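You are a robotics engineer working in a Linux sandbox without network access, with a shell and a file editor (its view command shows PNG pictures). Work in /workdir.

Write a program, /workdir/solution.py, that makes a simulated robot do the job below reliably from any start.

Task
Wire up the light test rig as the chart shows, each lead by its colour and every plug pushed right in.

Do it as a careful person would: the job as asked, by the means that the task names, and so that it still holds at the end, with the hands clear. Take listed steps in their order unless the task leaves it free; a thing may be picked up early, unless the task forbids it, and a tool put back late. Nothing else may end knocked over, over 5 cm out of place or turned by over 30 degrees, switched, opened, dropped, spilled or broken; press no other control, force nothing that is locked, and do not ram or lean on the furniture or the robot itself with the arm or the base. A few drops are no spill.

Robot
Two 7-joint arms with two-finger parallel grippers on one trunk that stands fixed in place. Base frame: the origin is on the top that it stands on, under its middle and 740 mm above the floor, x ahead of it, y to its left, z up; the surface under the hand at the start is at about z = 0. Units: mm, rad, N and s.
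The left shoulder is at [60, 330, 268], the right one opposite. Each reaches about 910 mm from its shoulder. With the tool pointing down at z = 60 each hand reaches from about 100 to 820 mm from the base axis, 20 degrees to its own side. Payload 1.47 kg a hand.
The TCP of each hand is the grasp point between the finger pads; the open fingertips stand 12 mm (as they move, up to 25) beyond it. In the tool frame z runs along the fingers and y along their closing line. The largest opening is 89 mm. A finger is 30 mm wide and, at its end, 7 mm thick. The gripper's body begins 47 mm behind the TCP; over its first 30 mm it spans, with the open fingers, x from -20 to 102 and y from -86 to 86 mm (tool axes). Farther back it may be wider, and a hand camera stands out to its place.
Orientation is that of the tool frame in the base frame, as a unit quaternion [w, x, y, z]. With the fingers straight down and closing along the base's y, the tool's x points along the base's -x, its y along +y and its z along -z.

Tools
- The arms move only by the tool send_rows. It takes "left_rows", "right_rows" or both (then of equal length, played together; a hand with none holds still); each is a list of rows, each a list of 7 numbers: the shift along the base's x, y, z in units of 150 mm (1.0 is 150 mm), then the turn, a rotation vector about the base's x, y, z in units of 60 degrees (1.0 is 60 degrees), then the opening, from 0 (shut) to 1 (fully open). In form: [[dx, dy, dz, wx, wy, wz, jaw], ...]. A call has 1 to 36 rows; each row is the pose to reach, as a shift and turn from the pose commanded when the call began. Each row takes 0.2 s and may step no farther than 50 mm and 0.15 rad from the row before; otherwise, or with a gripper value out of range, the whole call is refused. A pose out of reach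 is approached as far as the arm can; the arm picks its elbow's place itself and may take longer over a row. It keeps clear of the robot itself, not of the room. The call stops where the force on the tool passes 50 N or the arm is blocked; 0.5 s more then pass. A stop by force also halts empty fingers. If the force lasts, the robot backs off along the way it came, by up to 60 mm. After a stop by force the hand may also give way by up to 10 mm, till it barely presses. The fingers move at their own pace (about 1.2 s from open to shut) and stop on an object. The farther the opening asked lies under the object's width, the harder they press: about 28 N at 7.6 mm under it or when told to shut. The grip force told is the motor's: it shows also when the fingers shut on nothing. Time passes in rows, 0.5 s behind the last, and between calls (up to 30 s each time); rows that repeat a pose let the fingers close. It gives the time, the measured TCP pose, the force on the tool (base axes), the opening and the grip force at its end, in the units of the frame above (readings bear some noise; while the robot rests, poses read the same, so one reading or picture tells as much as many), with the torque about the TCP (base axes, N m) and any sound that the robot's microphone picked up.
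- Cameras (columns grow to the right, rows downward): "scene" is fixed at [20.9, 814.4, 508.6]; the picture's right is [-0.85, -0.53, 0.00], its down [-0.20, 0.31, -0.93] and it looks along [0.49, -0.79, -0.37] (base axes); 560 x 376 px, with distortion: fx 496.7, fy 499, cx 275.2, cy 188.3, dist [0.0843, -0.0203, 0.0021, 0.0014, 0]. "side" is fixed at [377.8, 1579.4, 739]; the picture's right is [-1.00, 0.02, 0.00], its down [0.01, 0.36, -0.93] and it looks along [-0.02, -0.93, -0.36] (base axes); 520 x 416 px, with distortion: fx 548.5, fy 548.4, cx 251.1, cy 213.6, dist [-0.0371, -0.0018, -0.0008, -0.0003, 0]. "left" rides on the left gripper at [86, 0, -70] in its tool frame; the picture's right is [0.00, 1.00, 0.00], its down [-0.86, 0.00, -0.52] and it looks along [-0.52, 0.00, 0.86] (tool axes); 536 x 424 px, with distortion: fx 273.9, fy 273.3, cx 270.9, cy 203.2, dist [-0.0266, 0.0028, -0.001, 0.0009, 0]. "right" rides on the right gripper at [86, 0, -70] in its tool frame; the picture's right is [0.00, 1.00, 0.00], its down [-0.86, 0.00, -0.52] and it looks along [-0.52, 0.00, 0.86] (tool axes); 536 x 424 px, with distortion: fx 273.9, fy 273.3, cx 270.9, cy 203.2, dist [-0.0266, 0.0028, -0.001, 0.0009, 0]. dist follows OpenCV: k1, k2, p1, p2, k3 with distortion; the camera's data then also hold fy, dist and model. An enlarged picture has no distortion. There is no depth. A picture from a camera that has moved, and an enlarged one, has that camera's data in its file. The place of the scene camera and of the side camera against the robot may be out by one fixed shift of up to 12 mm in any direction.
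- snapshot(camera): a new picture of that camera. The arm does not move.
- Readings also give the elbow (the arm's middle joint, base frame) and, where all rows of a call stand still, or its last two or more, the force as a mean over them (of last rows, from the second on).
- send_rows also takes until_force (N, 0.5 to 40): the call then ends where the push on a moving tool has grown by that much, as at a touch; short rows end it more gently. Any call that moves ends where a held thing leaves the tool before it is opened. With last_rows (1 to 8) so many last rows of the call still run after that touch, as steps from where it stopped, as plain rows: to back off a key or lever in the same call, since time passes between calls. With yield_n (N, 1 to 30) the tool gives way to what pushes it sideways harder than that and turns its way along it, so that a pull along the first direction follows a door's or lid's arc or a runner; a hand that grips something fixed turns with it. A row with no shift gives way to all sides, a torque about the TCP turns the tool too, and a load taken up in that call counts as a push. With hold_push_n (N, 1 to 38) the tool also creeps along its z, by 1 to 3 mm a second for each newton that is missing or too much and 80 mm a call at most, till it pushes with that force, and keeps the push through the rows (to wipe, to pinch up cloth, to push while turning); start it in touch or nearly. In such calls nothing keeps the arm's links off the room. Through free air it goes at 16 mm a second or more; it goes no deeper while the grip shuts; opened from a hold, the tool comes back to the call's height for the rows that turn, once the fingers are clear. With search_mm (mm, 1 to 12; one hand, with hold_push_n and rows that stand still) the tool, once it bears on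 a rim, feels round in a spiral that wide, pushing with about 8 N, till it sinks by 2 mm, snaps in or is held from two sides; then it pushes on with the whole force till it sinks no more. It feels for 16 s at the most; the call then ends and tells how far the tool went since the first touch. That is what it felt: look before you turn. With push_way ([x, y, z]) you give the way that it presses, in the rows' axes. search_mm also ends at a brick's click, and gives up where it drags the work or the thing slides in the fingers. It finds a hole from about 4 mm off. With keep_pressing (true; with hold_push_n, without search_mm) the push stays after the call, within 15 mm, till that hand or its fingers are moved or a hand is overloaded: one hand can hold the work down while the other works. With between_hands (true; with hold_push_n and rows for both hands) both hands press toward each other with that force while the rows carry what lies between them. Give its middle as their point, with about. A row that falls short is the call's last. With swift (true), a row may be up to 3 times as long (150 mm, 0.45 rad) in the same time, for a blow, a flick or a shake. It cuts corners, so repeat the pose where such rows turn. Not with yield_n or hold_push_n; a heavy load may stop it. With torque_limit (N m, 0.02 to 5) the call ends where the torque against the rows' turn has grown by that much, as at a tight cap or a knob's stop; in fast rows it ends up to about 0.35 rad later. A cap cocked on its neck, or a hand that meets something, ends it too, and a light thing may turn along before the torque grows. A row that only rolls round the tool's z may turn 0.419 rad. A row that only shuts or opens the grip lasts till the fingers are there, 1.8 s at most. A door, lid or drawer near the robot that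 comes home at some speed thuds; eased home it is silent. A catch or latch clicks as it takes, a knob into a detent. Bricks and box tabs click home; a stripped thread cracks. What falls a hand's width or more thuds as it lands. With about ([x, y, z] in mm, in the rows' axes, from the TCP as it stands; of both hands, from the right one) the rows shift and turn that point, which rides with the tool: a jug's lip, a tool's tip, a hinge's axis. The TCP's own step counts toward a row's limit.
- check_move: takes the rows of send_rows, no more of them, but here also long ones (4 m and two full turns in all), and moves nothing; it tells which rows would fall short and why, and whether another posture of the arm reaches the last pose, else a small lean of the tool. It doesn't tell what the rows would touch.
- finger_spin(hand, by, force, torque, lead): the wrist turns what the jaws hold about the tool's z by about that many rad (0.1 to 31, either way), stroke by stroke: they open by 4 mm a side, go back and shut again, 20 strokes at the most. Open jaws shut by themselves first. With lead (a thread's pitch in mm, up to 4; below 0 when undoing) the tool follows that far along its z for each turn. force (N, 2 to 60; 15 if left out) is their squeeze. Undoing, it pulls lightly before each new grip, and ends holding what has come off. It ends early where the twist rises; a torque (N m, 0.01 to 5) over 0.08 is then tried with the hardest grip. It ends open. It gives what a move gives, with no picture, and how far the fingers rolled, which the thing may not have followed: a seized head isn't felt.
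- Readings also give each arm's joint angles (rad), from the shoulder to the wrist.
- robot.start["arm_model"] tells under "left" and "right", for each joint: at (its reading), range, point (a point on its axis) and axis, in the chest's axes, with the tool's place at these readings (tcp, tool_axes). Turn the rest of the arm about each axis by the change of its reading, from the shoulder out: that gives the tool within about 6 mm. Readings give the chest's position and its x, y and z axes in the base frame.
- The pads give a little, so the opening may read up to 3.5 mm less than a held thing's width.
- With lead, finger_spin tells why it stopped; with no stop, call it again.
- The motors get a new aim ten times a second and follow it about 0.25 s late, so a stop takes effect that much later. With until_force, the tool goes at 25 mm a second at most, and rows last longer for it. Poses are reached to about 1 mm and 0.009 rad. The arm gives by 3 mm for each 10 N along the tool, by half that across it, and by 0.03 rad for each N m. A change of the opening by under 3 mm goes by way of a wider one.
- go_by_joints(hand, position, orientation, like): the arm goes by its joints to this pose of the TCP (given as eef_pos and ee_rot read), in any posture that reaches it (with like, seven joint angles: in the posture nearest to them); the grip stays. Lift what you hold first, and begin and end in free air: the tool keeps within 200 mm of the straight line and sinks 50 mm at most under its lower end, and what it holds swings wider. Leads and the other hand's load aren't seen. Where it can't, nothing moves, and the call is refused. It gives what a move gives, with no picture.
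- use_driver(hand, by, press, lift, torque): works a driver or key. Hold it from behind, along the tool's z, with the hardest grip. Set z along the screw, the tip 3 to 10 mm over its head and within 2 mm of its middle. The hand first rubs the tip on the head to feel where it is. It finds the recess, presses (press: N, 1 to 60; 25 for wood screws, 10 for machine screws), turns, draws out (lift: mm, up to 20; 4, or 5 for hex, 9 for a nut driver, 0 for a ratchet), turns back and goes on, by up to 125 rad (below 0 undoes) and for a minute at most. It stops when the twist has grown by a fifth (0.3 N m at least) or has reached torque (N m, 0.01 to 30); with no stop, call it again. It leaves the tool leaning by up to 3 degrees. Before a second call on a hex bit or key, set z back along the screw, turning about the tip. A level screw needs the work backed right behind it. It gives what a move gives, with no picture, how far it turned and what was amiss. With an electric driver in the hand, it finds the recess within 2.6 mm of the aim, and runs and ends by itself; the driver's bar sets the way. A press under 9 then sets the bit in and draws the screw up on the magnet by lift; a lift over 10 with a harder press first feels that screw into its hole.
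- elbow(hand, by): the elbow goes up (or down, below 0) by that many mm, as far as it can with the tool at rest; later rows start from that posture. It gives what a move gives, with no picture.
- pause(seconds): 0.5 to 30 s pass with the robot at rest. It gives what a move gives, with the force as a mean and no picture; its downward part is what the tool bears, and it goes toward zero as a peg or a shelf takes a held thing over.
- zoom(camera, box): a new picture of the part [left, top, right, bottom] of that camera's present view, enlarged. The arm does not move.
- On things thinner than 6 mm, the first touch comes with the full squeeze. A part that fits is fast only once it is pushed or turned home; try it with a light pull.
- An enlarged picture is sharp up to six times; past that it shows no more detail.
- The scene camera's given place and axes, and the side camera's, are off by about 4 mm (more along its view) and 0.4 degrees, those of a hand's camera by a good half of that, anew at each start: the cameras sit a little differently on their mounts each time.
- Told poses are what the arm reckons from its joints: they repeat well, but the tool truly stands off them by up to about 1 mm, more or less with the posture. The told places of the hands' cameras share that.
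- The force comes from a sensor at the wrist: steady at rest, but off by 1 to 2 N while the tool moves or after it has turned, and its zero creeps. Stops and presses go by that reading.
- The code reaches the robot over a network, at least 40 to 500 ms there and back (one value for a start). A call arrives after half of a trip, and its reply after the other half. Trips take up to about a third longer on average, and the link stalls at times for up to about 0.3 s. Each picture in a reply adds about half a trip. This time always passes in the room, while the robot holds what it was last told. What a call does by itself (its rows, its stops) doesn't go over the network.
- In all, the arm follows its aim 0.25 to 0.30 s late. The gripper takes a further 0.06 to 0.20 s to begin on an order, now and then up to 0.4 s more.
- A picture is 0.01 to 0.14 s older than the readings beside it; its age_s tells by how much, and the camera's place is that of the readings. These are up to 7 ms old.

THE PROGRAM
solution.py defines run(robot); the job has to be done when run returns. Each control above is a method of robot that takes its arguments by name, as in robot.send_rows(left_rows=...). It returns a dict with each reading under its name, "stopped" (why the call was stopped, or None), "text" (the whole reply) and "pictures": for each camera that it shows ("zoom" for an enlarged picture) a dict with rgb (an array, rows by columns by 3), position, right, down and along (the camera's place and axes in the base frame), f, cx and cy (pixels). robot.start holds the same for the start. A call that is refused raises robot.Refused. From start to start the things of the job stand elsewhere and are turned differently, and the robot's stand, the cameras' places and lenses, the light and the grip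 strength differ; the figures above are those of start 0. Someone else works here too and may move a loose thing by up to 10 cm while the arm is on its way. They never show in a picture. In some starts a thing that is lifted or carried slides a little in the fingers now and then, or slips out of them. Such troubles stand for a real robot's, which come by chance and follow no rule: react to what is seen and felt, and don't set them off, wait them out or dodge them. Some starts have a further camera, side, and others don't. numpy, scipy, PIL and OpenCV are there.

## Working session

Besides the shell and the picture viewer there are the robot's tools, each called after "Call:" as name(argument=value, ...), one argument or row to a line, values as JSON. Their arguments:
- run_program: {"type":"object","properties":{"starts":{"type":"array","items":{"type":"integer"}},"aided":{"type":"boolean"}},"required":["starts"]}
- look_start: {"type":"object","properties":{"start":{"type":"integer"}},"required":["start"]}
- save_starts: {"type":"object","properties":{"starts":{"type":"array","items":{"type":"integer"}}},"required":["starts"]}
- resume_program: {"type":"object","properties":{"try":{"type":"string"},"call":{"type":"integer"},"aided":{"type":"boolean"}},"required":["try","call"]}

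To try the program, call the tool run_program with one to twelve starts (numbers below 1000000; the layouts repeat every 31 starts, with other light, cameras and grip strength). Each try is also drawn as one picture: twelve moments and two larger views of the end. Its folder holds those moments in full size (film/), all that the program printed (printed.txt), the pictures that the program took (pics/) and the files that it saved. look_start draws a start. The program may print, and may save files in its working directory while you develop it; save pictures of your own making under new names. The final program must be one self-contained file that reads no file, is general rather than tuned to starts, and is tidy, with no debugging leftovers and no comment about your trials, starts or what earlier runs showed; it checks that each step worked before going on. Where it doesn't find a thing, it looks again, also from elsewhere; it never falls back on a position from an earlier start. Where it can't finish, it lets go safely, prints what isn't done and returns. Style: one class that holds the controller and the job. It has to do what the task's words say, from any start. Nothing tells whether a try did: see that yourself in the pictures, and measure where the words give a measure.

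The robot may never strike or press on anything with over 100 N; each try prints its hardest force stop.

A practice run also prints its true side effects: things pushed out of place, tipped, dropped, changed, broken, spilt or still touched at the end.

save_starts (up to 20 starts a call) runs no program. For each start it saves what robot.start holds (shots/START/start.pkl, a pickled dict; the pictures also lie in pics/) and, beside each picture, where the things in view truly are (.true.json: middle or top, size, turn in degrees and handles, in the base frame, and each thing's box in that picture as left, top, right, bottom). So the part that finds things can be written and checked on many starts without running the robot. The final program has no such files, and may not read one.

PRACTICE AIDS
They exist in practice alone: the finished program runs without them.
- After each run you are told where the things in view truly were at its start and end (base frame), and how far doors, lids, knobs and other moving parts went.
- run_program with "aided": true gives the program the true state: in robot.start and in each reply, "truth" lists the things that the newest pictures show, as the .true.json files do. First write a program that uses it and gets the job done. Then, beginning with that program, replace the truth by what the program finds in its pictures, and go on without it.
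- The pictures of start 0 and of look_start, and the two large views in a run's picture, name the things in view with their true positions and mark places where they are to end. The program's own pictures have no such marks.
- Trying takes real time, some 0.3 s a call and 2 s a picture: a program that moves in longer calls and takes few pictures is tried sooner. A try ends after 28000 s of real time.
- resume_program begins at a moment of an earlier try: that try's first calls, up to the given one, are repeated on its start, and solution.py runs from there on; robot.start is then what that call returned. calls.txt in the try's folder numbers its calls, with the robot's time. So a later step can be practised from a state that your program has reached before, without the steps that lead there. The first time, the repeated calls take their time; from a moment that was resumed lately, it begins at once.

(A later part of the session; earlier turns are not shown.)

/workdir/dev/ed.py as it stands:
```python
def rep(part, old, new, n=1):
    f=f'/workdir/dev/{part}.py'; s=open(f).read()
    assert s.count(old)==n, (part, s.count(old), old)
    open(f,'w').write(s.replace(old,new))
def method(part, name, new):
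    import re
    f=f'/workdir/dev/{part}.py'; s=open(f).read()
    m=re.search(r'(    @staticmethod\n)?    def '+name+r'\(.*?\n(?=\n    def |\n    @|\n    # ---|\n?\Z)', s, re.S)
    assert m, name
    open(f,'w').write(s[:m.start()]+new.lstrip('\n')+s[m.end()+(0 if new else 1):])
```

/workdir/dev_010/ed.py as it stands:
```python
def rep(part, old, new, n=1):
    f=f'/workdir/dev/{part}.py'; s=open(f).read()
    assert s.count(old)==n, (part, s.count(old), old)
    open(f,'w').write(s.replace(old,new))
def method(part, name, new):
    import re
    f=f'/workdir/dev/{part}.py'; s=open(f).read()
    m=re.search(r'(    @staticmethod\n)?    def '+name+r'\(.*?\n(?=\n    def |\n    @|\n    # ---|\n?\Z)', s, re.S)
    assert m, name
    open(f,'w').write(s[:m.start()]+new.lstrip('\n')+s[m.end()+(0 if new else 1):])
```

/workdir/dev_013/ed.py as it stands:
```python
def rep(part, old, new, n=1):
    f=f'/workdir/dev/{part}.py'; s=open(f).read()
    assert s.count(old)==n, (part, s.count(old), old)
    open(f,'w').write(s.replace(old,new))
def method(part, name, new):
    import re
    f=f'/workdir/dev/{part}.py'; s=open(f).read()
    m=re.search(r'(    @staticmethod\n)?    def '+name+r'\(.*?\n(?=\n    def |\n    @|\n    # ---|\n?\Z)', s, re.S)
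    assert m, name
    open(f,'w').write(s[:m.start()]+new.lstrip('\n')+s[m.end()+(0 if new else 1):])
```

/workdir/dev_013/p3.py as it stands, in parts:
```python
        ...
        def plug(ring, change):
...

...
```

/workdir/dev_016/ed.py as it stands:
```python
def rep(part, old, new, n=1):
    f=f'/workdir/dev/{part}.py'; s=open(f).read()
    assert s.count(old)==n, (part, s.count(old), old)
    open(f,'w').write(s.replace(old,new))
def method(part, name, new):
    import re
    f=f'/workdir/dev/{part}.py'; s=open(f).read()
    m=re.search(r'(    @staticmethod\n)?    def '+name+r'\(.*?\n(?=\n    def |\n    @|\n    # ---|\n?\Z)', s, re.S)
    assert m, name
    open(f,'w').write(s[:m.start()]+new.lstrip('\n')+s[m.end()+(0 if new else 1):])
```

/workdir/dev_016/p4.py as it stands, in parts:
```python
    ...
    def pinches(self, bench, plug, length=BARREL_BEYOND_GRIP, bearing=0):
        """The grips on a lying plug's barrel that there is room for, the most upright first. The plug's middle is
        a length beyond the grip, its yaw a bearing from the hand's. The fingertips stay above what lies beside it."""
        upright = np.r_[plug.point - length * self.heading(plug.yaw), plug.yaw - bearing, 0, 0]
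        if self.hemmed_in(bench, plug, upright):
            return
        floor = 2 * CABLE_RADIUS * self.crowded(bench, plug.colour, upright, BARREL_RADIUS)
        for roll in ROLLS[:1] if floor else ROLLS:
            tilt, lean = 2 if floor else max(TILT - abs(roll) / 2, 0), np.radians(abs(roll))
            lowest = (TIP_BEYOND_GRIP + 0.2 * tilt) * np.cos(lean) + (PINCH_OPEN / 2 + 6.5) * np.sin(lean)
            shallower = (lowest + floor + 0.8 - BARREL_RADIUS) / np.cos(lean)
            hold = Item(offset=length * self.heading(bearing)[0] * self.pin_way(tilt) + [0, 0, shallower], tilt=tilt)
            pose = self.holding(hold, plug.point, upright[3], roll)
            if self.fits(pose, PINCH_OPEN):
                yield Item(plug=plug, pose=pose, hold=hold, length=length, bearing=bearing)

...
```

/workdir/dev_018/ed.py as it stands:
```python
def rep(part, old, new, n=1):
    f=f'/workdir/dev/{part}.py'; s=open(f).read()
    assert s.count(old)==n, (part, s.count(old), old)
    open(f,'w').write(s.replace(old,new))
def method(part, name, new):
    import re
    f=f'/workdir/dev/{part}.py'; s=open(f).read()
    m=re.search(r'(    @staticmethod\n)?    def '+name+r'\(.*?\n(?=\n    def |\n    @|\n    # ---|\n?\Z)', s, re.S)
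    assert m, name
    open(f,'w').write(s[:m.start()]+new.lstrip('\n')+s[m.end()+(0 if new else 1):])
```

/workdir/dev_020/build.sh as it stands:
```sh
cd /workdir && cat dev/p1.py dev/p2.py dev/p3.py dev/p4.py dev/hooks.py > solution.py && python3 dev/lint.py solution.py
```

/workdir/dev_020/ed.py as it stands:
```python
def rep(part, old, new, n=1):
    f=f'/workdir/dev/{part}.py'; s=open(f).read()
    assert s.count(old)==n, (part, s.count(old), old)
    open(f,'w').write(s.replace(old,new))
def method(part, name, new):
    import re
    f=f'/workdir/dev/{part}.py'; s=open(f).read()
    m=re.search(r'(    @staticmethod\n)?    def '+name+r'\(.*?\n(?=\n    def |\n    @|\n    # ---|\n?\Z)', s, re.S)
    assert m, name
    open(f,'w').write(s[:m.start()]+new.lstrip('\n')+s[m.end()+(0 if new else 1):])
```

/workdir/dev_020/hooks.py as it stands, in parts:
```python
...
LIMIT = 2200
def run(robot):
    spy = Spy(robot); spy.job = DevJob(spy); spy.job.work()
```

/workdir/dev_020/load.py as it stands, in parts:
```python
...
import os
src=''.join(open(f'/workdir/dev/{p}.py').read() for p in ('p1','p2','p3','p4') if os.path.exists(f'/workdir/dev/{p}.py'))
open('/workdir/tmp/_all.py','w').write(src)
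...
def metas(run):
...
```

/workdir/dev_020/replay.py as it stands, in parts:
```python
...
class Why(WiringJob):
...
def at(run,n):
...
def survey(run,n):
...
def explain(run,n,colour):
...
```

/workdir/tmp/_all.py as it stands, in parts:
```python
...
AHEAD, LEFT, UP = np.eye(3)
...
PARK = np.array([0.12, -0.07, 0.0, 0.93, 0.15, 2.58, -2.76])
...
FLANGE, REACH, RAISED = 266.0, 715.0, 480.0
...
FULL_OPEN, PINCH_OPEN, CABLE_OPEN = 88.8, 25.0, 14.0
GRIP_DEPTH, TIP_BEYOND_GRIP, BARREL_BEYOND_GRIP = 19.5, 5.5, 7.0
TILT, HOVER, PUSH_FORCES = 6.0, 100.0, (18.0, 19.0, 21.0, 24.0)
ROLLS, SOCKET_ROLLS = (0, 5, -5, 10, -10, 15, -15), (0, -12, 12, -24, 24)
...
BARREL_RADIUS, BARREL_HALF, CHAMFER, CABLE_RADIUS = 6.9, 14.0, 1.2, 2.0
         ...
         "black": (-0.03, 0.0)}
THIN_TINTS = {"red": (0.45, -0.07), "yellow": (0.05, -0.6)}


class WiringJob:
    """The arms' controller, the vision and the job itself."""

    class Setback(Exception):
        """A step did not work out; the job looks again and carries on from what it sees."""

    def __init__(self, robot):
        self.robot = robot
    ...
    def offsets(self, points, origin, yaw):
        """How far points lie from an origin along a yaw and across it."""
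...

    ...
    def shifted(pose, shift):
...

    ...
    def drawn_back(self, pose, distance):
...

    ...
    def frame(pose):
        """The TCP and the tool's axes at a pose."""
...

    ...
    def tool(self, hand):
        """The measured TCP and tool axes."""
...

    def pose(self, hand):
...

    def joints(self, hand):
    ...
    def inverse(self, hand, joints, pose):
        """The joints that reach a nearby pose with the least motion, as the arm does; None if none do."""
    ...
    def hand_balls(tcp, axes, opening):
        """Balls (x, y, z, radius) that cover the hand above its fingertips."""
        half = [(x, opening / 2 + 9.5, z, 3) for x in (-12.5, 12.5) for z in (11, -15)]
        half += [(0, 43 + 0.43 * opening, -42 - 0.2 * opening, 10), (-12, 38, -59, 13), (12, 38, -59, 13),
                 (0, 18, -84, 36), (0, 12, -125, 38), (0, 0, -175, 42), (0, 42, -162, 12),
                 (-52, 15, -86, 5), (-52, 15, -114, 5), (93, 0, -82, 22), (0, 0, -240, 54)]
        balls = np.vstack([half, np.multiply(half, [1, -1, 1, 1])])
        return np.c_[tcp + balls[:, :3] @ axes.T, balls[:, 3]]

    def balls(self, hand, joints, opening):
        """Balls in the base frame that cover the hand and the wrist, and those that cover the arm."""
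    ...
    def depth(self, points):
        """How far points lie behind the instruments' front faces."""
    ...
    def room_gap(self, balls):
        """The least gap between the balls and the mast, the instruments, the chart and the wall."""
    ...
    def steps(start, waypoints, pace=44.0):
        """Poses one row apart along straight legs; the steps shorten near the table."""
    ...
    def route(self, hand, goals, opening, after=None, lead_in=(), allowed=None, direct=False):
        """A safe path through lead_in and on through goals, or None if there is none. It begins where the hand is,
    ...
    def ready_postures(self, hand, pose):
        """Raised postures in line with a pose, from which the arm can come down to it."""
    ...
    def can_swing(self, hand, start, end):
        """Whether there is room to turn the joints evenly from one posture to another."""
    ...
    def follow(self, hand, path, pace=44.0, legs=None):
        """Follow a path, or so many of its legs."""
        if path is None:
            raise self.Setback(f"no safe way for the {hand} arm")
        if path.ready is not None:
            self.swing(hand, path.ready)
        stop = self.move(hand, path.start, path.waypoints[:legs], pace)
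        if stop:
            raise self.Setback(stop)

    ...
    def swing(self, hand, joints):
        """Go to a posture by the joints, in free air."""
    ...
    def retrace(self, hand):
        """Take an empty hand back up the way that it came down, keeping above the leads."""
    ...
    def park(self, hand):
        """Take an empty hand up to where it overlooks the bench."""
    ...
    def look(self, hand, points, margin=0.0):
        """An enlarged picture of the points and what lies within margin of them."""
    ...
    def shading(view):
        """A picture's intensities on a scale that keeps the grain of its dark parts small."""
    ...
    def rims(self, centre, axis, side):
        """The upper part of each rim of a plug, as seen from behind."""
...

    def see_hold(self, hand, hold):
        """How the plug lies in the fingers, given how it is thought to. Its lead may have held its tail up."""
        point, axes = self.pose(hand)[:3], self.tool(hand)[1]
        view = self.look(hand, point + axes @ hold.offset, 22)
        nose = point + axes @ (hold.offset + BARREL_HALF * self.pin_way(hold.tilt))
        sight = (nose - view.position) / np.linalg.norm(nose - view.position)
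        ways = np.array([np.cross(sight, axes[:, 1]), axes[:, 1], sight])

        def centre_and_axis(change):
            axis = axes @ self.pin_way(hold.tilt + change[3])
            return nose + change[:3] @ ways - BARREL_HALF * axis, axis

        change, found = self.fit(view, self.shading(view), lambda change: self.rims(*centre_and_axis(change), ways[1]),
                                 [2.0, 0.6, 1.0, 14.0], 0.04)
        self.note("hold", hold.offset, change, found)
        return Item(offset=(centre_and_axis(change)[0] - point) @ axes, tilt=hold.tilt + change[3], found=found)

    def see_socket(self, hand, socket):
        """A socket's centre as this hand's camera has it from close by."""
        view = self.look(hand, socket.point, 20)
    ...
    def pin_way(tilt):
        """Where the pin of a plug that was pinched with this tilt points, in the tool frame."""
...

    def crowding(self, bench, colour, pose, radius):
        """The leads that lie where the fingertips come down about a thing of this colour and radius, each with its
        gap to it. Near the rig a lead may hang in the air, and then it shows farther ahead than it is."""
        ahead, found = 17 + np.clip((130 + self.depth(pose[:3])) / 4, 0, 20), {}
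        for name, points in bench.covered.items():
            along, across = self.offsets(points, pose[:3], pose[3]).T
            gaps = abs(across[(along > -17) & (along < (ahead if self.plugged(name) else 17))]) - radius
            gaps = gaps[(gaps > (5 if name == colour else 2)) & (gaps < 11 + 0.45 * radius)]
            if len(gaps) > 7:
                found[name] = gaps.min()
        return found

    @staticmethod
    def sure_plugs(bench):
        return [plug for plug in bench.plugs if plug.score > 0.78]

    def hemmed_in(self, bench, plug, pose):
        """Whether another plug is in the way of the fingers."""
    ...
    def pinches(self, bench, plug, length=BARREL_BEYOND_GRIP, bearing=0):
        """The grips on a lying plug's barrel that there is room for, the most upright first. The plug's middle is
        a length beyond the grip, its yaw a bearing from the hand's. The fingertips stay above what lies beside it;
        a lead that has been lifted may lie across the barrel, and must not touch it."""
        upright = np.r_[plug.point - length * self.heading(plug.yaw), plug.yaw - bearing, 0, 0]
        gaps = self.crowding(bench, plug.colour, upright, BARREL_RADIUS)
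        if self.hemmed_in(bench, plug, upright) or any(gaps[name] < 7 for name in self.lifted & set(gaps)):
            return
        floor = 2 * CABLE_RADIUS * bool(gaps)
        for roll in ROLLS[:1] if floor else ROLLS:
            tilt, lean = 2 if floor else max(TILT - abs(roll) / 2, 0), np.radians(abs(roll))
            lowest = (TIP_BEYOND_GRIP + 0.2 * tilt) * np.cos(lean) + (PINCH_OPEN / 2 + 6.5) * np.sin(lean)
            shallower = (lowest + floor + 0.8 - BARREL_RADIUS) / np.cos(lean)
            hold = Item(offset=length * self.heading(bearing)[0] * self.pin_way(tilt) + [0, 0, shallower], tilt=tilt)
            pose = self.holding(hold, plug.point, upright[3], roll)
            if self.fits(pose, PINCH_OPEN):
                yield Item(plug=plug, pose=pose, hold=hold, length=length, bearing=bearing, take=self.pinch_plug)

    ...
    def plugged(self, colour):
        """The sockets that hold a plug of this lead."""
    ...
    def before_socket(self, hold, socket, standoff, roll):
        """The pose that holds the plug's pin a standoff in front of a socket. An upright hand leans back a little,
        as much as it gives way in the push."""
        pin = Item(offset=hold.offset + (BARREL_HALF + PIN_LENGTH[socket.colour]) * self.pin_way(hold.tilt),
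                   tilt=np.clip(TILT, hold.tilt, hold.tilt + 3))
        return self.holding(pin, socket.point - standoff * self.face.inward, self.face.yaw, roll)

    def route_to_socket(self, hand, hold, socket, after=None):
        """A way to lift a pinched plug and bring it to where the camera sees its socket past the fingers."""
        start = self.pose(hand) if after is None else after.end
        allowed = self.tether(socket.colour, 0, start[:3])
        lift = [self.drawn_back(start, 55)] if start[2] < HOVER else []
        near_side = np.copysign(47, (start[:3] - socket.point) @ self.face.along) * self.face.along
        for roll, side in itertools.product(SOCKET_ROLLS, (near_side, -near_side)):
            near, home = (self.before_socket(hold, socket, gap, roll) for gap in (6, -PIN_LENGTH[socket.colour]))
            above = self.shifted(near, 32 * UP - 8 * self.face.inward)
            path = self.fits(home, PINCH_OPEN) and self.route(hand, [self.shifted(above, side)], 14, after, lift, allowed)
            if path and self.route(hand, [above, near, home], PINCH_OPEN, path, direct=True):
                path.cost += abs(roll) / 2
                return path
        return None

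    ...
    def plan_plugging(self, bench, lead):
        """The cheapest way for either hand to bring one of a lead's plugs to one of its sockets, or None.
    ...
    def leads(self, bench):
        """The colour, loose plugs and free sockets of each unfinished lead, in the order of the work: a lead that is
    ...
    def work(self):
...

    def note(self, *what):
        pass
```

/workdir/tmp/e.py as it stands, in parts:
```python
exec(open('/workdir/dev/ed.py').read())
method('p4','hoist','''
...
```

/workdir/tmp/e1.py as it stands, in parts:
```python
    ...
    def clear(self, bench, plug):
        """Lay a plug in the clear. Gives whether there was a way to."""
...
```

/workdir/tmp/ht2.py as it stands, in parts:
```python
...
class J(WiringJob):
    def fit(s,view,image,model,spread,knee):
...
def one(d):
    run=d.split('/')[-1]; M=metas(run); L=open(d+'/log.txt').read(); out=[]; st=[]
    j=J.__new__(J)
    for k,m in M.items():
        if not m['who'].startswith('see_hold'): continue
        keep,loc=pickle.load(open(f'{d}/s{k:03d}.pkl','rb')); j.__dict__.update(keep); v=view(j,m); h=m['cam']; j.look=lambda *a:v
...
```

View /workdir/tmp/a.png

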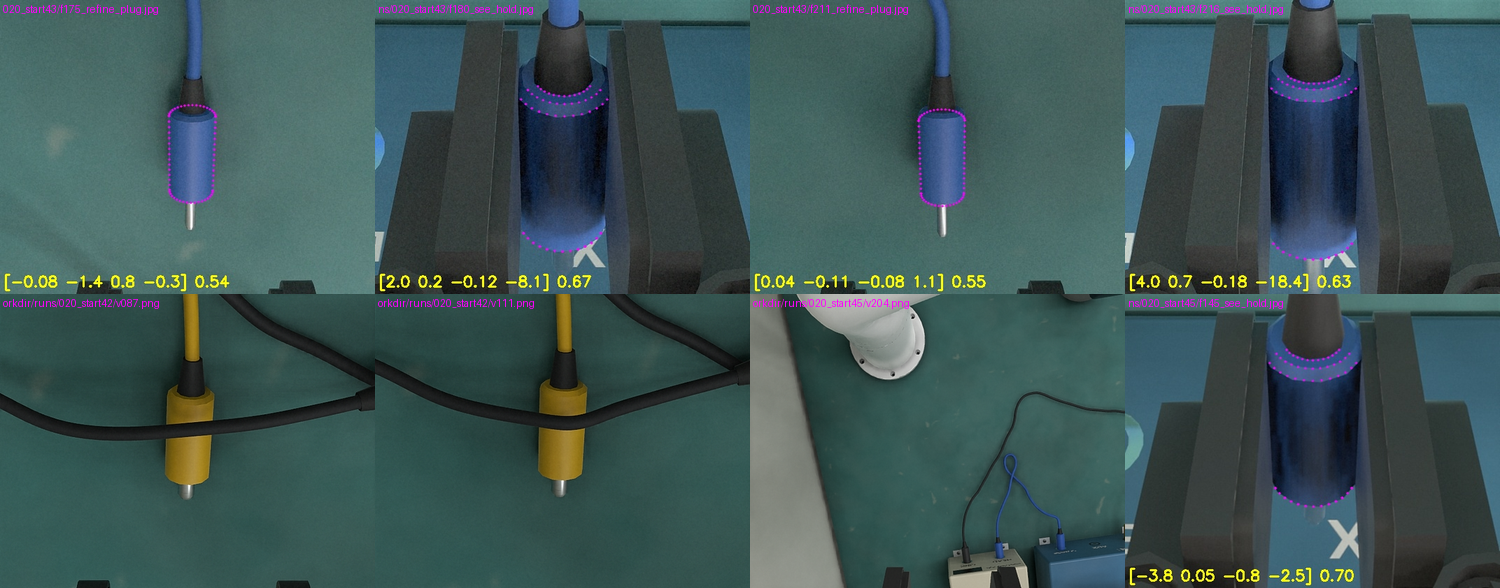

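```bash
cd /workdir && python3 - <<'EOF'
exec(open('dev/ed.py').read())
rep('p1','''        """Balls (x, y, z, radius) that cover the hand above its fingertips."""
        half = [(x, opening / 2 + 9.5, z, 3) for x in (-12.5, 12.5) for z in (11, -15)]
''','''        """Balls (x, y, z, radius) that cover the hand, and one that keeps its fingertips well above edges."""
        half = [(side * x, opening / 2 + y, z, 3) for side in (-1, 1)
                for x, y, z in ((8.5, 4, 22), (12.5, 9.5, 11), (12.5, 9.5, -15))]
''')
rep('p1','(93, 0, -82, 22), (0, 0, -240, 54)]','(93, 0, -82, 22), (0, 0, -240, 54), (5, 0, 55, 3)]')
method('p4','crowding','''
    def crowding(self, bench, colour, pose, radius):
        """The leads that lie where the fingertips come down about a thing of this colour and radius, and for each
        whether it may lie across the thing: it touches that, and has been lifted or shows on both its sides.
        Near the rig a lead may hang in the air, and then it shows farther ahead than it is."""
        ahead, found = 17 + np.clip((130 + self.depth(pose[:3])) / 4, 0, 20), {}
        for name, points in bench.covered.items():
            along, across = self.offsets(points, pose[:3], pose[3]).T
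            gaps = abs(across) - radius
            beside = (gaps > (5 if name == colour else 2)) & (gaps < 11 + 0.45 * radius) & (abs(along) < 37)
            under = beside & (along > -17) & (along < (ahead if self.plugged(name) else 17))
            if under.sum() > 7:
                both_sides = min((across[beside] > 0).sum(), (across[beside] < 0).sum()) > 5
                found[name] = gaps[under].min() < 7 and (name in self.lifted or both_sides)
        return found
''')
rep('p4','''The fingertips stay above what lies beside it;
        a lead that has been lifted may lie across the barrel, and must not touch it."""''','''The fingertips stay above what lies beside it."""''')
rep('p4','''        gaps = self.crowding(bench, plug.colour, upright, BARREL_RADIUS)
        if self.hemmed_in(bench, plug, upright) or any(gaps[name] < 7 for name in self.lifted & set(gaps)):
            return
        floor = 2 * CABLE_RADIUS * bool(gaps)''','''        crowd = self.crowding(bench, plug.colour, upright, BARREL_RADIUS)
        if self.hemmed_in(bench, plug, upright) or any(crowd.values()):
            return
        floor = 2 * CABLE_RADIUS * bool(crowd)''')
method('p3','see_hold','''
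    def see_hold(self, hand, hold):
        """How the plug lies in the fingers, given how it is thought to. It may have slid along its axis,
        been taken up with its tail raised, or swivelled nose up about the grip."""
        point, axes = self.pose(hand)[:3], self.tool(hand)[1]
        centre, axis = point + axes @ hold.offset, axes @ self.pin_way(hold.tilt)
        view = self.look(hand, centre, 22)
        ways = np.array([axis, axes[:, 1], (centre - view.position) / np.linalg.norm(centre - view.position)])

        def moved(change):
            pivot = BARREL_HALF if change[3] > 0 else -BARREL_BEYOND_GRIP
            turned = axes @ self.pin_way(hold.tilt + change[3])
            return centre + change[:3] @ ways + pivot * (axis - turned), turned

        change, found = self.fit(view, self.shading(view), lambda change: self.rims(*moved(change), axes[:, 1]),
                                 [3.0, 0.6, 1.0, 14.0], 0.04)
        self.note("hold", hold.offset, change, found)
        return Item(offset=(moved(change)[0] - point) @ axes, tilt=hold.tilt + change[3], found=found)
''')
EOF
sh dev/build.sh; python3 tmp/ht2.py 016 017 018 020
cat > tmp/pk.py <<'EOF'
exec(open('dev/replay.py').read())
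M=metas('020_start45'); k=max(k for k in M if k<199); j,v,loc=at('020_start45',k); h='right'
q=j.joints(h); goal=np.array([432.8,-250.7,41.8,0.01,3.7,0.3])
for p in j.steps(j.pose(h),[goal]): q=j.inverse(h,q,p)
tcp,ax=j.frame(goal); j.state=dict(j.state); j.state.update({h+'_joint angles':q,h+'_eef_pos':tcp,h+'_ee_rot':np.roll(Rotation.from_matrix(ax).as_quat(),1)}); j.opening[h]=25
def follow(h,path,**k): print(np.array(path.waypoints).round(0))
j.follow=follow; j.swing=lambda *a:None; j.park(h); print(Why.why)
EOF
python3 tmp/pk.py
```

```text
016_start1 154: dz0.1 tilt 4->13 f0.52->0.57; 161: dz1.1 tilt 7->7 f0.65->0.66;
016_start6 222: dz0.4 tilt -7->-7 f0.76->0.78;
017_start10 142: dz0.7 tilt -5->-5 f0.59->0.60;
017_start6 174: dz-1.0 tilt 2->7 f0.58->0.54; 181: dz-3.9 tilt -10->-12 f0.52->0.65; 185: dz-2.3 tilt -5->-5 f0.69->0.70;
018_start11 110: dz0.5 tilt -2->15 f0.59->0.69; 115: dz0.2 tilt 14->15 f0.64->0.72; 275: dz-1.1 tilt 5->22 f0.53->0.67; 280: dz0.5 tilt 4->17 f0.55->0.66; 284: dz1.5 tilt 13->13 f0.62->0.69;
020_start43 158: dz-0.5 tilt 7->7 f0.73->0.73; 180: dz0.6 tilt -8->-7 f0.67->0.69; 199: dz1.4 tilt -11->-10 f0.67->0.70; 216: dz1.1 tilt -18->-15 f0.63->0.68;
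020_start45 145: dz0.5 tilt -2->0 f0.70->0.72; 152: dz2.6 tilt 0->0 f0.71->0.72; 159: dz3.0 tilt -0->0 f0.70->0.70; 212: dz-2.0 tilt -1->1 f0.61->0.61;
369 [0.04 0.25] [0.6  1.59]
[[ 433. -251.   70.    0.    4.    0.]
 [ 394. -178.   83.   -7.    6.    0.]
 [ 381. -153.   91.  -15.    6.    0.]
 [ 367. -128.   99.  -22.    6.    0.]
 [ 354. -102.  107.  -29.    6.    0.]
 [ 341.  -77.  115.  -37.    6.    0.]
 [ 327.  -52.  124.  -44.    6.    0.]
 [ 314.  -26.  132.  -51.    6.    0.]
 [ 301.   -1.  140.  -59.    6.    0.]
 [ 295.   24.  130.  -66.    6.    0.]
 [ 289.   50.  121.  -73.    6.    0.]
 [ 284.   75.  111.  -81.    6.    0.]
 [ 278.  100.  101.  -88.    6.    0.]
 [ 272.  126.   91.  -95.    6.    0.]
 [ 266.  151.   82. -103.    6.    0.]
 [ 260.  176.   72. -110.    6.    0.]
 [ 255.  202.   70. -117.    6.    0.]
 [ 253.  200.   70. -117.    6.    0.]
 [ 253.  198.   70. -117.    6.    0.]
 [ 252.  197.   70. -117.    6.    0.]
 [ 252.  197.   70. -117.    6.    0.]
 [ 252.  198.   70. -117.    6.    0.]
 [ 252.  198.   70. -117.    6.    0.]
 [ 253.  198.   70. -117.    6.    0.]
 [ 253.  199.   70. -117.    6.    0.]
 [ 254.  200.   70. -117.    6.    0.]
 [ 257.  202.   72. -116.    6.    0.]
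 [ 260.  204.  107. -115.    6.    0.]
 [ 253.  187.  144. -115.    5.   -0.]
 [ 247.  169.  181. -115.    5.   -0.]
 [ 241.  152.  217. -115.    4.   -0.]
 [ 234.  134.  254. -115.    4.   -0.]
 [ 228.  116.  291. -115.    3.   -0.]
 [ 221.   99.  328. -115.    3.   -0.]
 [ 215.   81.  365. -115.    2.   -0.]
 [ 208.   64.  402. -115.    2.   -0.]
 [ 202.   46.  438. -115.    1.   -0.]
 [ 195.   29.  475. -115.    1.   -0.]
 [ 189.   11.  512. -115.    0.   -0.]
 [ 182.   -7.  549. -115.   -0.   -0.]]
Counter({('right', '<genexpr>', 'room', (400, -260, 100, 0)): 22, ('right', '<genexpr>', 'room', (420, -260, 140, 0)): 15, ('right', '<genexpr>', 'room', (420, -260, 120, 0)): 10, ('right', '<genexpr>', 'room', (420, -240, 140, 0)): 7, ('right', '<genexpr>', 'room', (400, -260, 120, 0)): 6, ('right', '<genexpr>', 'room', (420, -240, 120, 0)): 4, ('right', '<genexpr>', 'room', (440, -260, 180, 0)): 4, ('right', '<genexpr>', 'dip', (400, -260, 540, -20)): 2, ('right', '<genexpr>', 'dip', (380, -200, 560, -20)): 2, ('right', '<genexpr>', 'room', (460, -240, 140, 0)): 2, ('right', '<genexpr>', 'room', (440, -260, 160, 0)): 2, ('right', '<genexpr>', 'room', (460, -240, 120, 0)): 2, ('right', '<genexpr>', 'room', (460, -260, 120, 0)): 2, ('right', '<genexpr>', 'dip', (520, -260, 160, 0)): 2, ('right', '<genexpr>', 'room', (460, -240, 100, 0)): 2, ('right', '<genexpr>', 'room', (460, -240, 200, 20)): 1, ('right', '<genexpr>', 'limit6', (460, -220, 280, 20)): 1, ('right', '<genexpr>', 'room', (420, -260, 180, 0)): 1, ('right', '<genexpr>', 'limit6', (460, -240, 200, 20)): 1, ('right', '<genexpr>', 'room', (420, -240, 180, 0)): 1, ('right', '<genexpr>', 'ik', (460, -220, 280, 20)): 1})
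```

```bash
cd /workdir && sed -i '$d' tmp/pk.py && cat >> tmp/pk.py <<'EOF'
for end in [r.end for r in j.ready_postures(h,goal)][:2]+[j.shifted(goal,(0,0,160))]:
    qq=q; print(end.round(0))
    for p in j.steps(goal,[j.drawn_back(goal,50),end])[:12:2]:
        qq=j.inverse(h,qq,p)
        if qq is None: break
        B=np.vstack(j.balls(h,qq,25)); g=[j.room_gap(b[None]) for b in B]; print('  ',p[:4].round(0),qq.round(1),round(min(g),1),np.argmin(g)-len(B),B[np.argmin(g)].round(0))
EOF
python3 tmp/pk.py; grep -h "park<let_go n=[0-9][0-9] " runs/020_*/log.txt | grep -oE "n=[0-9]+" | sort | uniq -c | tr '\n' ' '
```

```text
[ 398. -256.  549.  -19.    0.    0.]
   [ 431. -251.   64.    0.] [ 0.6 -0.1 -0.4  2.6 -0.1  0.5 -2.9] 9.8 -27 [ 443. -273.   73.    3.]
   [ 427. -251.  133.   -2.] [ 0.6 -0.3 -0.3  2.6 -0.1  0.8 -2.8] -0.5 -3 [  58. -425.  558.   56.]
   [ 421. -252.  216.   -5.] [ 0.6 -0.4 -0.3  2.4 -0.1  1.1 -2.7] -17.7 -3 [  28. -442.  550.   56.]
   [ 415. -253.  299.   -8.] [ 0.6 -0.4 -0.3  2.2 -0.1  1.3 -2.7] -21.4 -3 [  19. -445.  547.   56.]
   [ 409. -254.  383.  -12.] [ 0.6 -0.4 -0.2  1.9 -0.1  1.6 -2.6] -15.1 -3 [  27. -439.  551.   56.]
   [ 404. -255.  466.  -15.] [ 0.5 -0.3 -0.2  1.6 -0.1  1.8 -2.6] 0.4 -3 [  52. -424.  558.   56.]
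[ 398. -256.  549.   43.    0.   -0.]
   [ 431. -251.   64.    0.] [ 0.6 -0.1 -0.4  2.6 -0.1  0.5 -2.9] 9.8 -27 [ 443. -273.   73.    3.]
   [ 427. -251.  133.    4.] [ 0.6 -0.3 -0.4  2.6 -0.1  0.8 -2.9] -1.2 -3 [  58. -425.  557.   56.]
   [ 421. -252.  216.   12.] [ 0.6 -0.4 -0.3  2.4 -0.2  1.1 -3. ] -22.0 -3 [  28. -446.  548.   56.]
[ 433. -251.  202.    0.    4.    0.]
   [ 431. -251.   64.    0.] [ 0.6 -0.1 -0.4  2.6 -0.1  0.5 -2.9] 9.8 -27 [ 443. -273.   73.    3.]
   [ 431. -251.  128.    0.] [ 0.6 -0.3 -0.3  2.6 -0.1  0.8 -2.8] 2.5 -3 [  63. -422.  559.   56.]
   [ 433. -251.  202.    0.] [ 0.6 -0.4 -0.3  2.4 -0.1  1.  -2.8] -12.7 -3 [  38. -437.  553.   56.]
     16 n=11       3 n=12      44 n=13      19 n=14      28 n=15       6 n=16       1 n=25       1 n=32       1 n=33       1 n=34       3 n=35      22 n=36 
```

```bash
cd /workdir && grep -B1 -A1 "park<let_go n=36" runs/020_*/log.txt | grep -E "retrace|set_opening" | sed -E 's/runs\/020_start([0-9]+)\/log.txt./\1 /; s/t=\S+ \S+ //; s/F\[[^]]*\] //' | cut -c1-150 | head -24; grep -c retrace runs/020_*/log.txt runs/018_*/log.txt | sed -E 's/runs\/|start|\/log.txt//g' | tr '\n' ' '
```

```text
32 #42 left set_opening n=1 [435.7 -290.0 43.7 -0.07 3.4 1.6] w25.6 q 
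32 #43 left retrace<park<let_go n=36 [268.8 -9.4 437.6 54.9 1.5 -0.13] w25.6 q[1.1 -0.20 -0.10 1.6 -0.00 1.8 -1.1] 
32 #44 left retrace<park<let_go n=3 [236.1 33.6 549.1 55.0 -0.16 -0.6] w25.6 q 
32 #60 left set_opening n=1 [436.1 -179.9 43.1 0.04 3.9 1.3] w25.6 q 
32 #61 left retrace<park<let_go n=36 [228.2 29.0 548.8 59.6 -0.06 -0.10] w25.6 q[1.0 -0.10 0.10 1.1 0.00 2.1 -1.0] 
32 #100 left set_opening n=1 [435.5 -59.9 46.0 0.00 0.5 0.8] w24.5 q 
32 #101 left retrace<park<let_go n=36 [282.4 101.2 309.8 85.1 1.1 -0.3] w24.5 q[0.8 -0.5 0.00 2.2 0.00 1.4 -0.9] 
32 #102 left retrace<park<let_go n=6 [298.6 79.9 548.8 85.2 0.01 -0.16] w24.5 q[0.7 -0.10 0.10 1.1 0.00 2.1 -0.8] 
33 #84 right set_opening n=1 [433.8 -109.8 42.8 0.4 3.2 -0.9] w24.4 q 
33 #85 right retrace<park<let_go n=36 [282.7 45.8 307.2 -89.9 3.4 0.3] w24.4 q[0.8 -0.10 0.3 1.9 -0.00 1.4 -0.5] 
33 #86 right retrace<park<let_go n=6 [231.0 -29.4 548.9 -89.7 -0.2 0.4] w24.4 q[0.8 -0.10 0.3 1.1 0.00 2.1 -0.6] 
34 #116 right set_opening n=1 [435.5 -108.8 43.5 -0.00 3.3 -0.11] w25.5 q 
34 #117 right retrace<park<let_go n=36 [279.7 -59.3 389.8 -83.0 6.1 -0.13] w25.5 q[0.8 -0.3 0.10 1.8 -0.00 1.7 -0.8] 
34 #118 right retrace<park<let_go n=34 [285.2 -68.5 548.5 -80.1 -0.07 0.09] w25.5 q[0.8 -0.10 0.10 1.1 0.00 2.1 -0.9] 
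36 #96 left set_opening n=1 [336.2 -129.9 43.7 -0.3 4.2 0.8] w25.5 q ['head pan, tilt: [0.419, 1.147]']
36 #97 left retrace<park<let_go n=36 [188.0 -43.9 267.5 114.9 3.8 0.08] w25.5 q[1.2 -0.20 0.10 2.1 0.00 1.3 0.10] ['head pan, tilt: [0.419, 1.147]']
36 #98 left retrace<park<let_go n=7 [173.6 3.9 548.9 114.9 -0.3 0.2] w25.5 q[1.1 -0.10 0.10 1.1 0.00 2.1 0.10] ['head pan, tilt: [0.419, 1.147]']
36 #251 right retrace<park<let_go n=36 [329.6 -130.8 85.7 -0.02 6.0 -0.3] w25.3 q[0.8 -0.3 -0.10 2.8 -0.20 0.6 -2.3] ['head pan, tilt: [0.419, 1.147]'
36 #252 right retrace<park<let_go n=25 [268.3 -54.3 549.0 -0.3 0.3 -0.11] w25.3 q[0.8 -0.10 0.10 1.1 0.00 2.1 -2.2] ['head pan, tilt: [0.419, 1.147]']
37 #114 right set_opening n=1 [434.3 -160.4 43.1 0.2 3.4 0.2] w24.5 q 
37 #115 right retrace<park<let_go n=36 [331.9 -223.4 382.5 -74.0 6.0 -0.10] w24.5 q[0.5 -0.6 -0.00 2.1 -0.10 1.7 -1.4] 
37 #116 right retrace<park<let_go n=33 [289.7 -72.4 548.7 -74.9 -0.00 0.00] w24.5 q[0.6 -0.10 0.20 1.1 0.00 2.1 -1.0] 
39 #81 right set_opening n=1 [383.1 -109.8 40.6 0.01 4.9 0.2] w25.7 q 
39 #82 right retrace<park<let_go n=36 [212.4 -148.4 412.6 -103.7 6.2 -0.3] w25.7 q[1.0 -0.6 -0.00 2.0 -0.10 1.9 -0.4] 
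020_32:5 020_33:2 020_34:2 020_36:5 020_37:2 020_39:3 020_40:4 020_41:4 020_42:4 020_43:4 020_44:4 020_45:3 018_0:6 018_1:3 018_11:2 018_12:4 018_13:2 018_14:3 018_15:3 018_2:2 018_3:2 018_4:2 018_7:5 018_9:4 
```

```bash
cd /workdir && python3 - <<'EOF'
exec(open('dev/ed.py').read())
method('p1','park','''
    def park(self, hand):
        """Take an empty hand up to where it overlooks the bench."""
        pose, opening = self.pose(hand), self.opening[hand]
        if pose[2] < RAISED:
            rise = np.clip(76 - pose[2], 0, 50)
            lifts = [[self.drawn_back(pose, rise)], [self.shifted(pose, rise * UP)]]
            lifts += [lifts[0] + [self.shifted(lifts[0][0], [-70, aside, 20])] for aside in (90, -90)]
            exits = [ready.end for ready in self.ready_postures(hand, pose)]
            exits += [self.shifted(pose, [ahead, 0, 120]) for ahead in (-80, 0, 80)]
            paths = (self.route(hand, [end], opening, lead_in=lift) for end in exits for lift in lifts)
            path = next((path for path in paths if path and self.can_swing(hand, path.joints, PARK)), None)
            if path:
                self.follow(hand, path)
            else:
                self.retrace(hand)
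        self.swing(hand, PARK)
''')
EOF
cat > tmp/pk.py <<'EOF'
exec(open('dev/replay.py').read())
import re,glob,time
from multiprocessing import Pool
def one(d):
    run=d.split('/')[-1]; M=metas(run); L=open(d+'/log.txt').read(); out=[]
    for m in re.finditer(r'#(\d+) t=\S+ \S+ (\w+) set_opening n=1 \[(.*?)\]',L):
        n,h,goal=int(m.group(1)),m.group(2),np.array(m.group(3).split(),float)
        if goal[2]<30: continue
        k=max(k for k in M if k<n); j,v,loc=at(run,k); q=j.joints(h)
        for p in j.steps(j.pose(h),[goal]): q=j.inverse(h,q,p)
        tcp,ax=j.frame(goal); j.state=dict(j.state); j.state.update({h+'_joint angles':q,h+'_eef_pos':tcp,h+'_ee_rot':np.roll(Rotation.from_matrix(ax).as_quat(),1)}); j.opening[h]=25
        res=[]; j.follow=lambda h,path,**k: res.append(len(j.steps(path.start,path.waypoints))); j.retrace=lambda h: res.append('R'); j.swing=lambda *a:None; Why.why.clear(); t=time.time(); j.park(h); t=time.time()-t
        out.append(f'{res[0]}'+(f'({t:.0f}s)' if t>1 else '')+(f'#{n}{Why.why.most_common(1)}' if res[0]=='R' else ''))
    return run+' '+' '.join(out)
with Pool(2) as p: print('\n'.join(p.map(one,sorted(glob.glob(f'/workdir/runs/{sys.argv[1]}_start*')))))
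EOF
python3 tmp/pk.py 020
```

```text
020_start32 R#42[(('left', '<genexpr>', 'ik', (440, -300, 80, 0)), 60)] 15 13 R#100[(('left', '<genexpr>', 'room', (440, -60, 80, 0)), 80)] 12 13 14 13 13
020_start33 17 16 R#84[(('right', '<genexpr>', 'room', (440, -100, 80, 0)), 80)] 14 13 14 12 14
020_start34 13 13 13 16 R#116[(('right', '<genexpr>', 'room', (440, -100, 80, 0)), 80)] 14 12 14
020_start36 12 14 15 13 14 13 13 13
020_start37 12 13 13 15 R(2s)#114[(('right', '<genexpr>', 'room', (440, -160, 80, 0)), 35)] 14 13 14
020_start39 16 14 14 13 13 14 13 14
020_start40 13 14 16 R#95[(('left', '<genexpr>', 'room', (440, -120, 80, 0)), 80)] 15 R#137[(('right', '<genexpr>', 'room', (440, 0, 80, 0)), 80)] 14 14
020_start41 12 14 15 14 14 R(2s)#144[(('right', '<genexpr>', 'dip', (280, -80, 560, 0)), 20)] 13 14
020_start42 13 13 14 13 12 R#193[(('left', '<genexpr>', 'room', (440, -220, 80, 0)), 60)] 13 14
020_start43 13 15 13 13 R#119[(('right', '<genexpr>', 'room', (440, -60, 80, 0)), 80)] 16 R#239[(('left', '<genexpr>', 'room', (440, -180, 80, 0)), 80)] 13 14
020_start44 13 13 R(1s)#78[(('right', '<genexpr>', 'room', (380, -120, 80, 0)), 20)] 12 12 R#167[(('left', '<genexpr>', 'room', (380, -220, 80, 0)), 80)] 13 14
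020_start45 13 15 15 R(1s)#109[(('right', '<genexpr>', 'dip', (360, 40, 160, 0)), 20)] 14 R(1s)#180[(('left', '<genexpr>', 'dip', (240, 40, 560, 0)), 20)] R(1s)#199[(('right', '<genexpr>', 'room', (380, -300, 80, 0)), 44)] 14
```

```bash
cd /workdir && python3 - <<'EOF'
exec(open('dev/ed.py').read())
rep('p1','''            lifts = [[self.drawn_back(pose, rise)], [self.shifted(pose, rise * UP)]]
            lifts += [lifts[0] + [self.shifted(lifts[0][0], [-70, aside, 20])] for aside in (90, -90)]
''','''            leaning = self.drawn_back(pose + [0, 0, 0, 0, 6, 0], rise)
            lifts = [[leaning], [self.drawn_back(pose, rise)], [self.shifted(pose, rise * UP)]]
            lifts += [[leaning, self.shifted(leaning, [-70, aside, 30])] for aside in (140, -140)]
''')
EOF
python3 tmp/pk.py 020
```

```text
020_start32 16 15 14 14 13 13 15 13 14
020_start33 17 16 13 14 13 14 13 14
020_start34 13 14 13 16 13 14 13 14
020_start36 13 15 15 14 14 13 13 14
020_start37 13 14 13 16 13 14 13 14
020_start39 16 15 13 13 13 14 13 14
020_start40 13 15 16 15 15 14 14 14
020_start41 13 15 16 15 14 14 13 14
020_start42 13 14 13 14 13 16 13 14
020_start43 13 15 14 13 14 16 15 13 14
020_start44 13 14 13 13 13 15 13 14
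020_start45 13 16 15 14 15 14 18 15
```

```bash
cd /workdir && sed -e "s/^        res=\[\].*/        A,B=j.balls(h,q,25); g=j.room_gap(np.vstack([A[A[:,2]>130],B]))/" -e "s/^        out.append.*/        out.append(f'{g:.0f}'+(f'#{n}{h[0]}{goal[1]:.0f}' if g<3 else ''))/" tmp/pk.py > tmp/pk2.py && python3 tmp/pk2.py 020;  python3 tmp/pk2.py 018 | grep -oE "\S+#\S+" | tr '\n' ' '
```

```text
020_start32 15 8 15 -2#100l-60 14 14 15 11 15
020_start33 7 1#65l-230 10 14 14 12 14 14
020_start34 14 13 10 1#97l-230 9 14 9 16
020_start36 14 15 11 -1#96l-130 15 16 10 14
020_start37 16 16 15 0#95l-280 11 17 15 12
020_start39 9 -5#59l-230 13 14 11 13 12 13
020_start40 13 13 10 8 13 10 12 14
020_start41 9 16 14 9 14 14 9 15
020_start42 13 14 14 16 12 1#193l-230 12 13
020_start43 12 13 13 15 10 18 2#239l-180 9 14
020_start44 12 15 14 14 14 -5#167l-229 15 14
020_start45 14 15 15 15 11 14 15 16multiprocessing.pool.RemoteTraceback: 
"""
Traceback (most recent call last):
  File "/workdir/tmp/pk2.py", line 12, in one
    A,B=j.balls(h,q,25); g=j.room_gap(np.vstack([A[A[:,2]>130],B]))
        ~~~~~~~^^^^^^^^
  File "/workdir/tmp/_all.py", line 179, in balls
    tcp, tool_axes, points, axes = self.forward(hand, joints)
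                                   ~~~~~~~~~~~~^^^^^^^^^^^^^^
  File "/workdir/tmp/_all.py", line 144, in forward
    for k, spin in enumerate(arm.axis * (joints - arm.at)[:, None]):
                                         ~~~~~~~^~~~~~~~
TypeError: unsupported operand type(s) for -: 'NoneType' and 'float'
"""

The above exception was the direct cause of the following exception:

Traceback (most recent call last):
  File "/workdir/tmp/pk2.py", line 15, in <module>
    with Pool(2) as p: print('\n'.join(p.map(one,sorted(glob.glob(f'/workdir/runs/{sys.argv[1]}_start*')))))
                                       ~~~~~^^^^^^^^^^^^^^^^^^^^^^^^^^^^^^^^^^^^^^^^^^^^^^^^^^^^^^^^^^^^^^
TypeError: unsupported operand type(s) for -: 'NoneType' and 'float'
```

```bash
cd /workdir && python3 - <<'EOF'
exec(open('dev/ed.py').read())
rep('p4','''            if path and self.route(hand, [above, near, home], PINCH_OPEN, path, direct=True):''','''            if path and self.route(hand, [above, near, home - [0, 0, 0, 0, GIVE, 0]], PINCH_OPEN, path, direct=True):''')
rep('p4','tilt=np.clip(TILT, hold.tilt, hold.tilt + 3))','tilt=np.clip(TILT, hold.tilt, hold.tilt + GIVE))')
rep('p1','TILT, HOVER, PUSH_FORCES = 6.0, 100.0,','TILT, GIVE, HOVER, PUSH_FORCES = 6.0, 2.5, 100.0,')
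EOF
cat > tmp/reg.py <<'EOF'
exec(open('dev/replay.py').read())
import re,glob,time
from multiprocessing import Pool
def one(d):
    run=d.split('/')[-1]; L=open(d+'/log.txt').read(); out=[]
    for m in re.finditer(r'#(\d+) [^\n]*\n   \* bench[^\n]*\n   \* plan (\w+) (\w+) \[[^\n]*\] (\d+) ([\d.]+)',L):
        if float(m.group(5))==0: continue
        j,b=survey(run,int(m.group(1))); lead=[l for l in j.leads(b) if l.colour==m.group(3)][0]; Why.why.clear(); p=j.plan_plugging(b,lead)
        if p is None: out.append(f'#{m.group(1)} {m.group(3)}{m.group(4)} NONE {[len(list(j.pinches(b,q))) for q in lead.plugs]} {Why.why.most_common(2)}')
        elif abs(p.cost-float(m.group(5)))>4: out.append(f'{m.group(2)[0]}{m.group(4)}:{float(m.group(5)):.0f}>{p.hand[0]}{p.socket.number}:{p.cost:.0f}')
    return run+' '+' '.join(out)
with Pool(2) as p: print('\n'.join(p.map(one,sorted(glob.glob(f'/workdir/runs/{sys.argv[1]}_start*')))))
EOF
time python3 tmp/reg.py 020
```

```text
020_start32 r10:26>r5:17
020_start33 l9:24>l8:17
020_start34 r9:30>r9:24
020_start36 
020_start37 r10:24>r10:18
020_start39 l9:26>r9:20
020_start40 r10:22>r10:28
020_start41 l1:34>l1:21 r10:28>r5:22
020_start42 #84 yellow4 NONE [0] [] #96 yellow4 NONE [0] [] r9:26>l8:20
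020_start43 l1:20>l1:27 #129 blue9 NONE [1, 0] [(('right', 'descents', 'swing', (400, -140, 20, 100)), 8), (('right', 'route_to_socket', 'limit6', (320, -160, 80, 80)), 6)] l9:14>l9:20
020_start44 #85 yellow4 NONE [7] [(('right', 'descents', 'limit3', (180, -240, 100, -120)), 16), (('right', 'descents', 'limit3', (200, -260, 80, -120)), 12)] l8:33>l8:27
020_start45 
real	3m44.906s
user	7m17.925s
sys	0m2.756s
```

```bash
cd /workdir && python3 dev/sum.py 020 44 | sed -n 4,6p | cut -c1-200; python3 - <<'EOF'
exec(open('dev/replay.py').read())
j,b,p=explain('020_start44',85,'yellow')
EOF
```

```text
#63 plan right yellow [291 -57 6] [290 -50 7 -85 6 0] 6 19 z7.5 #69 hoist [332.0 -54.5 6.9] [210.2 -240.9 0.00] -85.54 H77/0.03 S76 PT9.2(0.4 0.9)
#85 plan left yellow [176 -254 6] [180 -248 7 -130 6 0] 4 42 z7.5
#102 plan left yellow [206 -219 6] [211 -224 7 140 6 0] 4 26 z7.5 H70/-0.8 S87 PT12.6(0.2 -0.3)
020_start44 85 wall -636 bumps 0 [(array([ 176., -254.]), np.float64(-130.0), 7)] [array([403.,  51.,  42.])] None
    16 right descents limit3 (180, -240, 100, -120)
    12 right descents limit3 (200, -260, 80, -120)
    10 right descents limit3 (200, -260, 100, -120)
    8 right descents limit3 (200, -240, 100, -120)
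    6 left route_to_socket limit6 (180, -120, 140, -60)
    6 right descents ik (160, -240, 100, -120)
    4 left route_to_socket limit6 (180, -180, 100, -100)
    4 right descents limit3 (120, -240, 120, -120)
```

```bash
cd /workdir && python3 - <<'EOF'
exec(open('dev/ed.py').read())
import re
rep('p1','''    class Setback(Exception):
        """A step did not work out; the job looks again and carries on from what it sees."""

''','')
rep('p1','''THIN_TINTS = {"red": (0.45, -0.07), "yellow": (0.05, -0.6)}
''','''THIN_TINTS = {"red": (0.45, -0.07), "yellow": (0.05, -0.6)}

# Raised when a step does not work out; the job then looks again and carries on from what it sees.
Setback = RuntimeError
''')
for p in ('p1','p2','p3','p4'):
    f=f'dev/{p}.py'; s=open(f).read(); open(f,'w').write(s.replace('self.Setback','Setback'))
EOF
cat > dev/final.py <<'EOF'
import re
s=''.join(open(f'/workdir/dev/p{k}.py').read() for k in (1,2,3,4))
s=re.sub(r'^ *(if after is None: )?self\.note\(.*\n','',s,flags=re.M)
s=s[:s.index('\n    def note(')].rstrip()+'\n\n\ndef run(robot):\n    WiringJob(robot).work()\n'
open('/workdir/tmp/final.py','w').write(s)
for n,l in enumerate(s.split('\n'),1):
    if len(l)>120: print(n,len(l),l.strip())
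print(n,'lines')
EOF
python3 dev/final.py; python3 dev/lint.py tmp/final.py; sh dev/build.sh
```

```text
204 123 gaps += [outside(-depth, z - BOX_HEIGHT), CHART_DEPTH + 0.3 * (z - BOX_HEIGHT) - depth, along - self.face.wall,
224 121 return np.vstack([*self.balls(other, self.joints(other), self.opening[other]), [*self.arms[other].point[0], 82]])
865 122 path = self.fits(home, PINCH_OPEN) and self.route(hand, [self.shifted(above, side)], 14, after, lift, allowed)
1009 121 return Item(plug=Item(colour=socket.colour, point=socket.point), hold=hold, length=BARREL_BEYOND_GRIP, bearing=0,
1111 121 """An untried way for either hand to lay a lead's plug in the clear by a grip near it or far from it, or None."""
1260 lines
```

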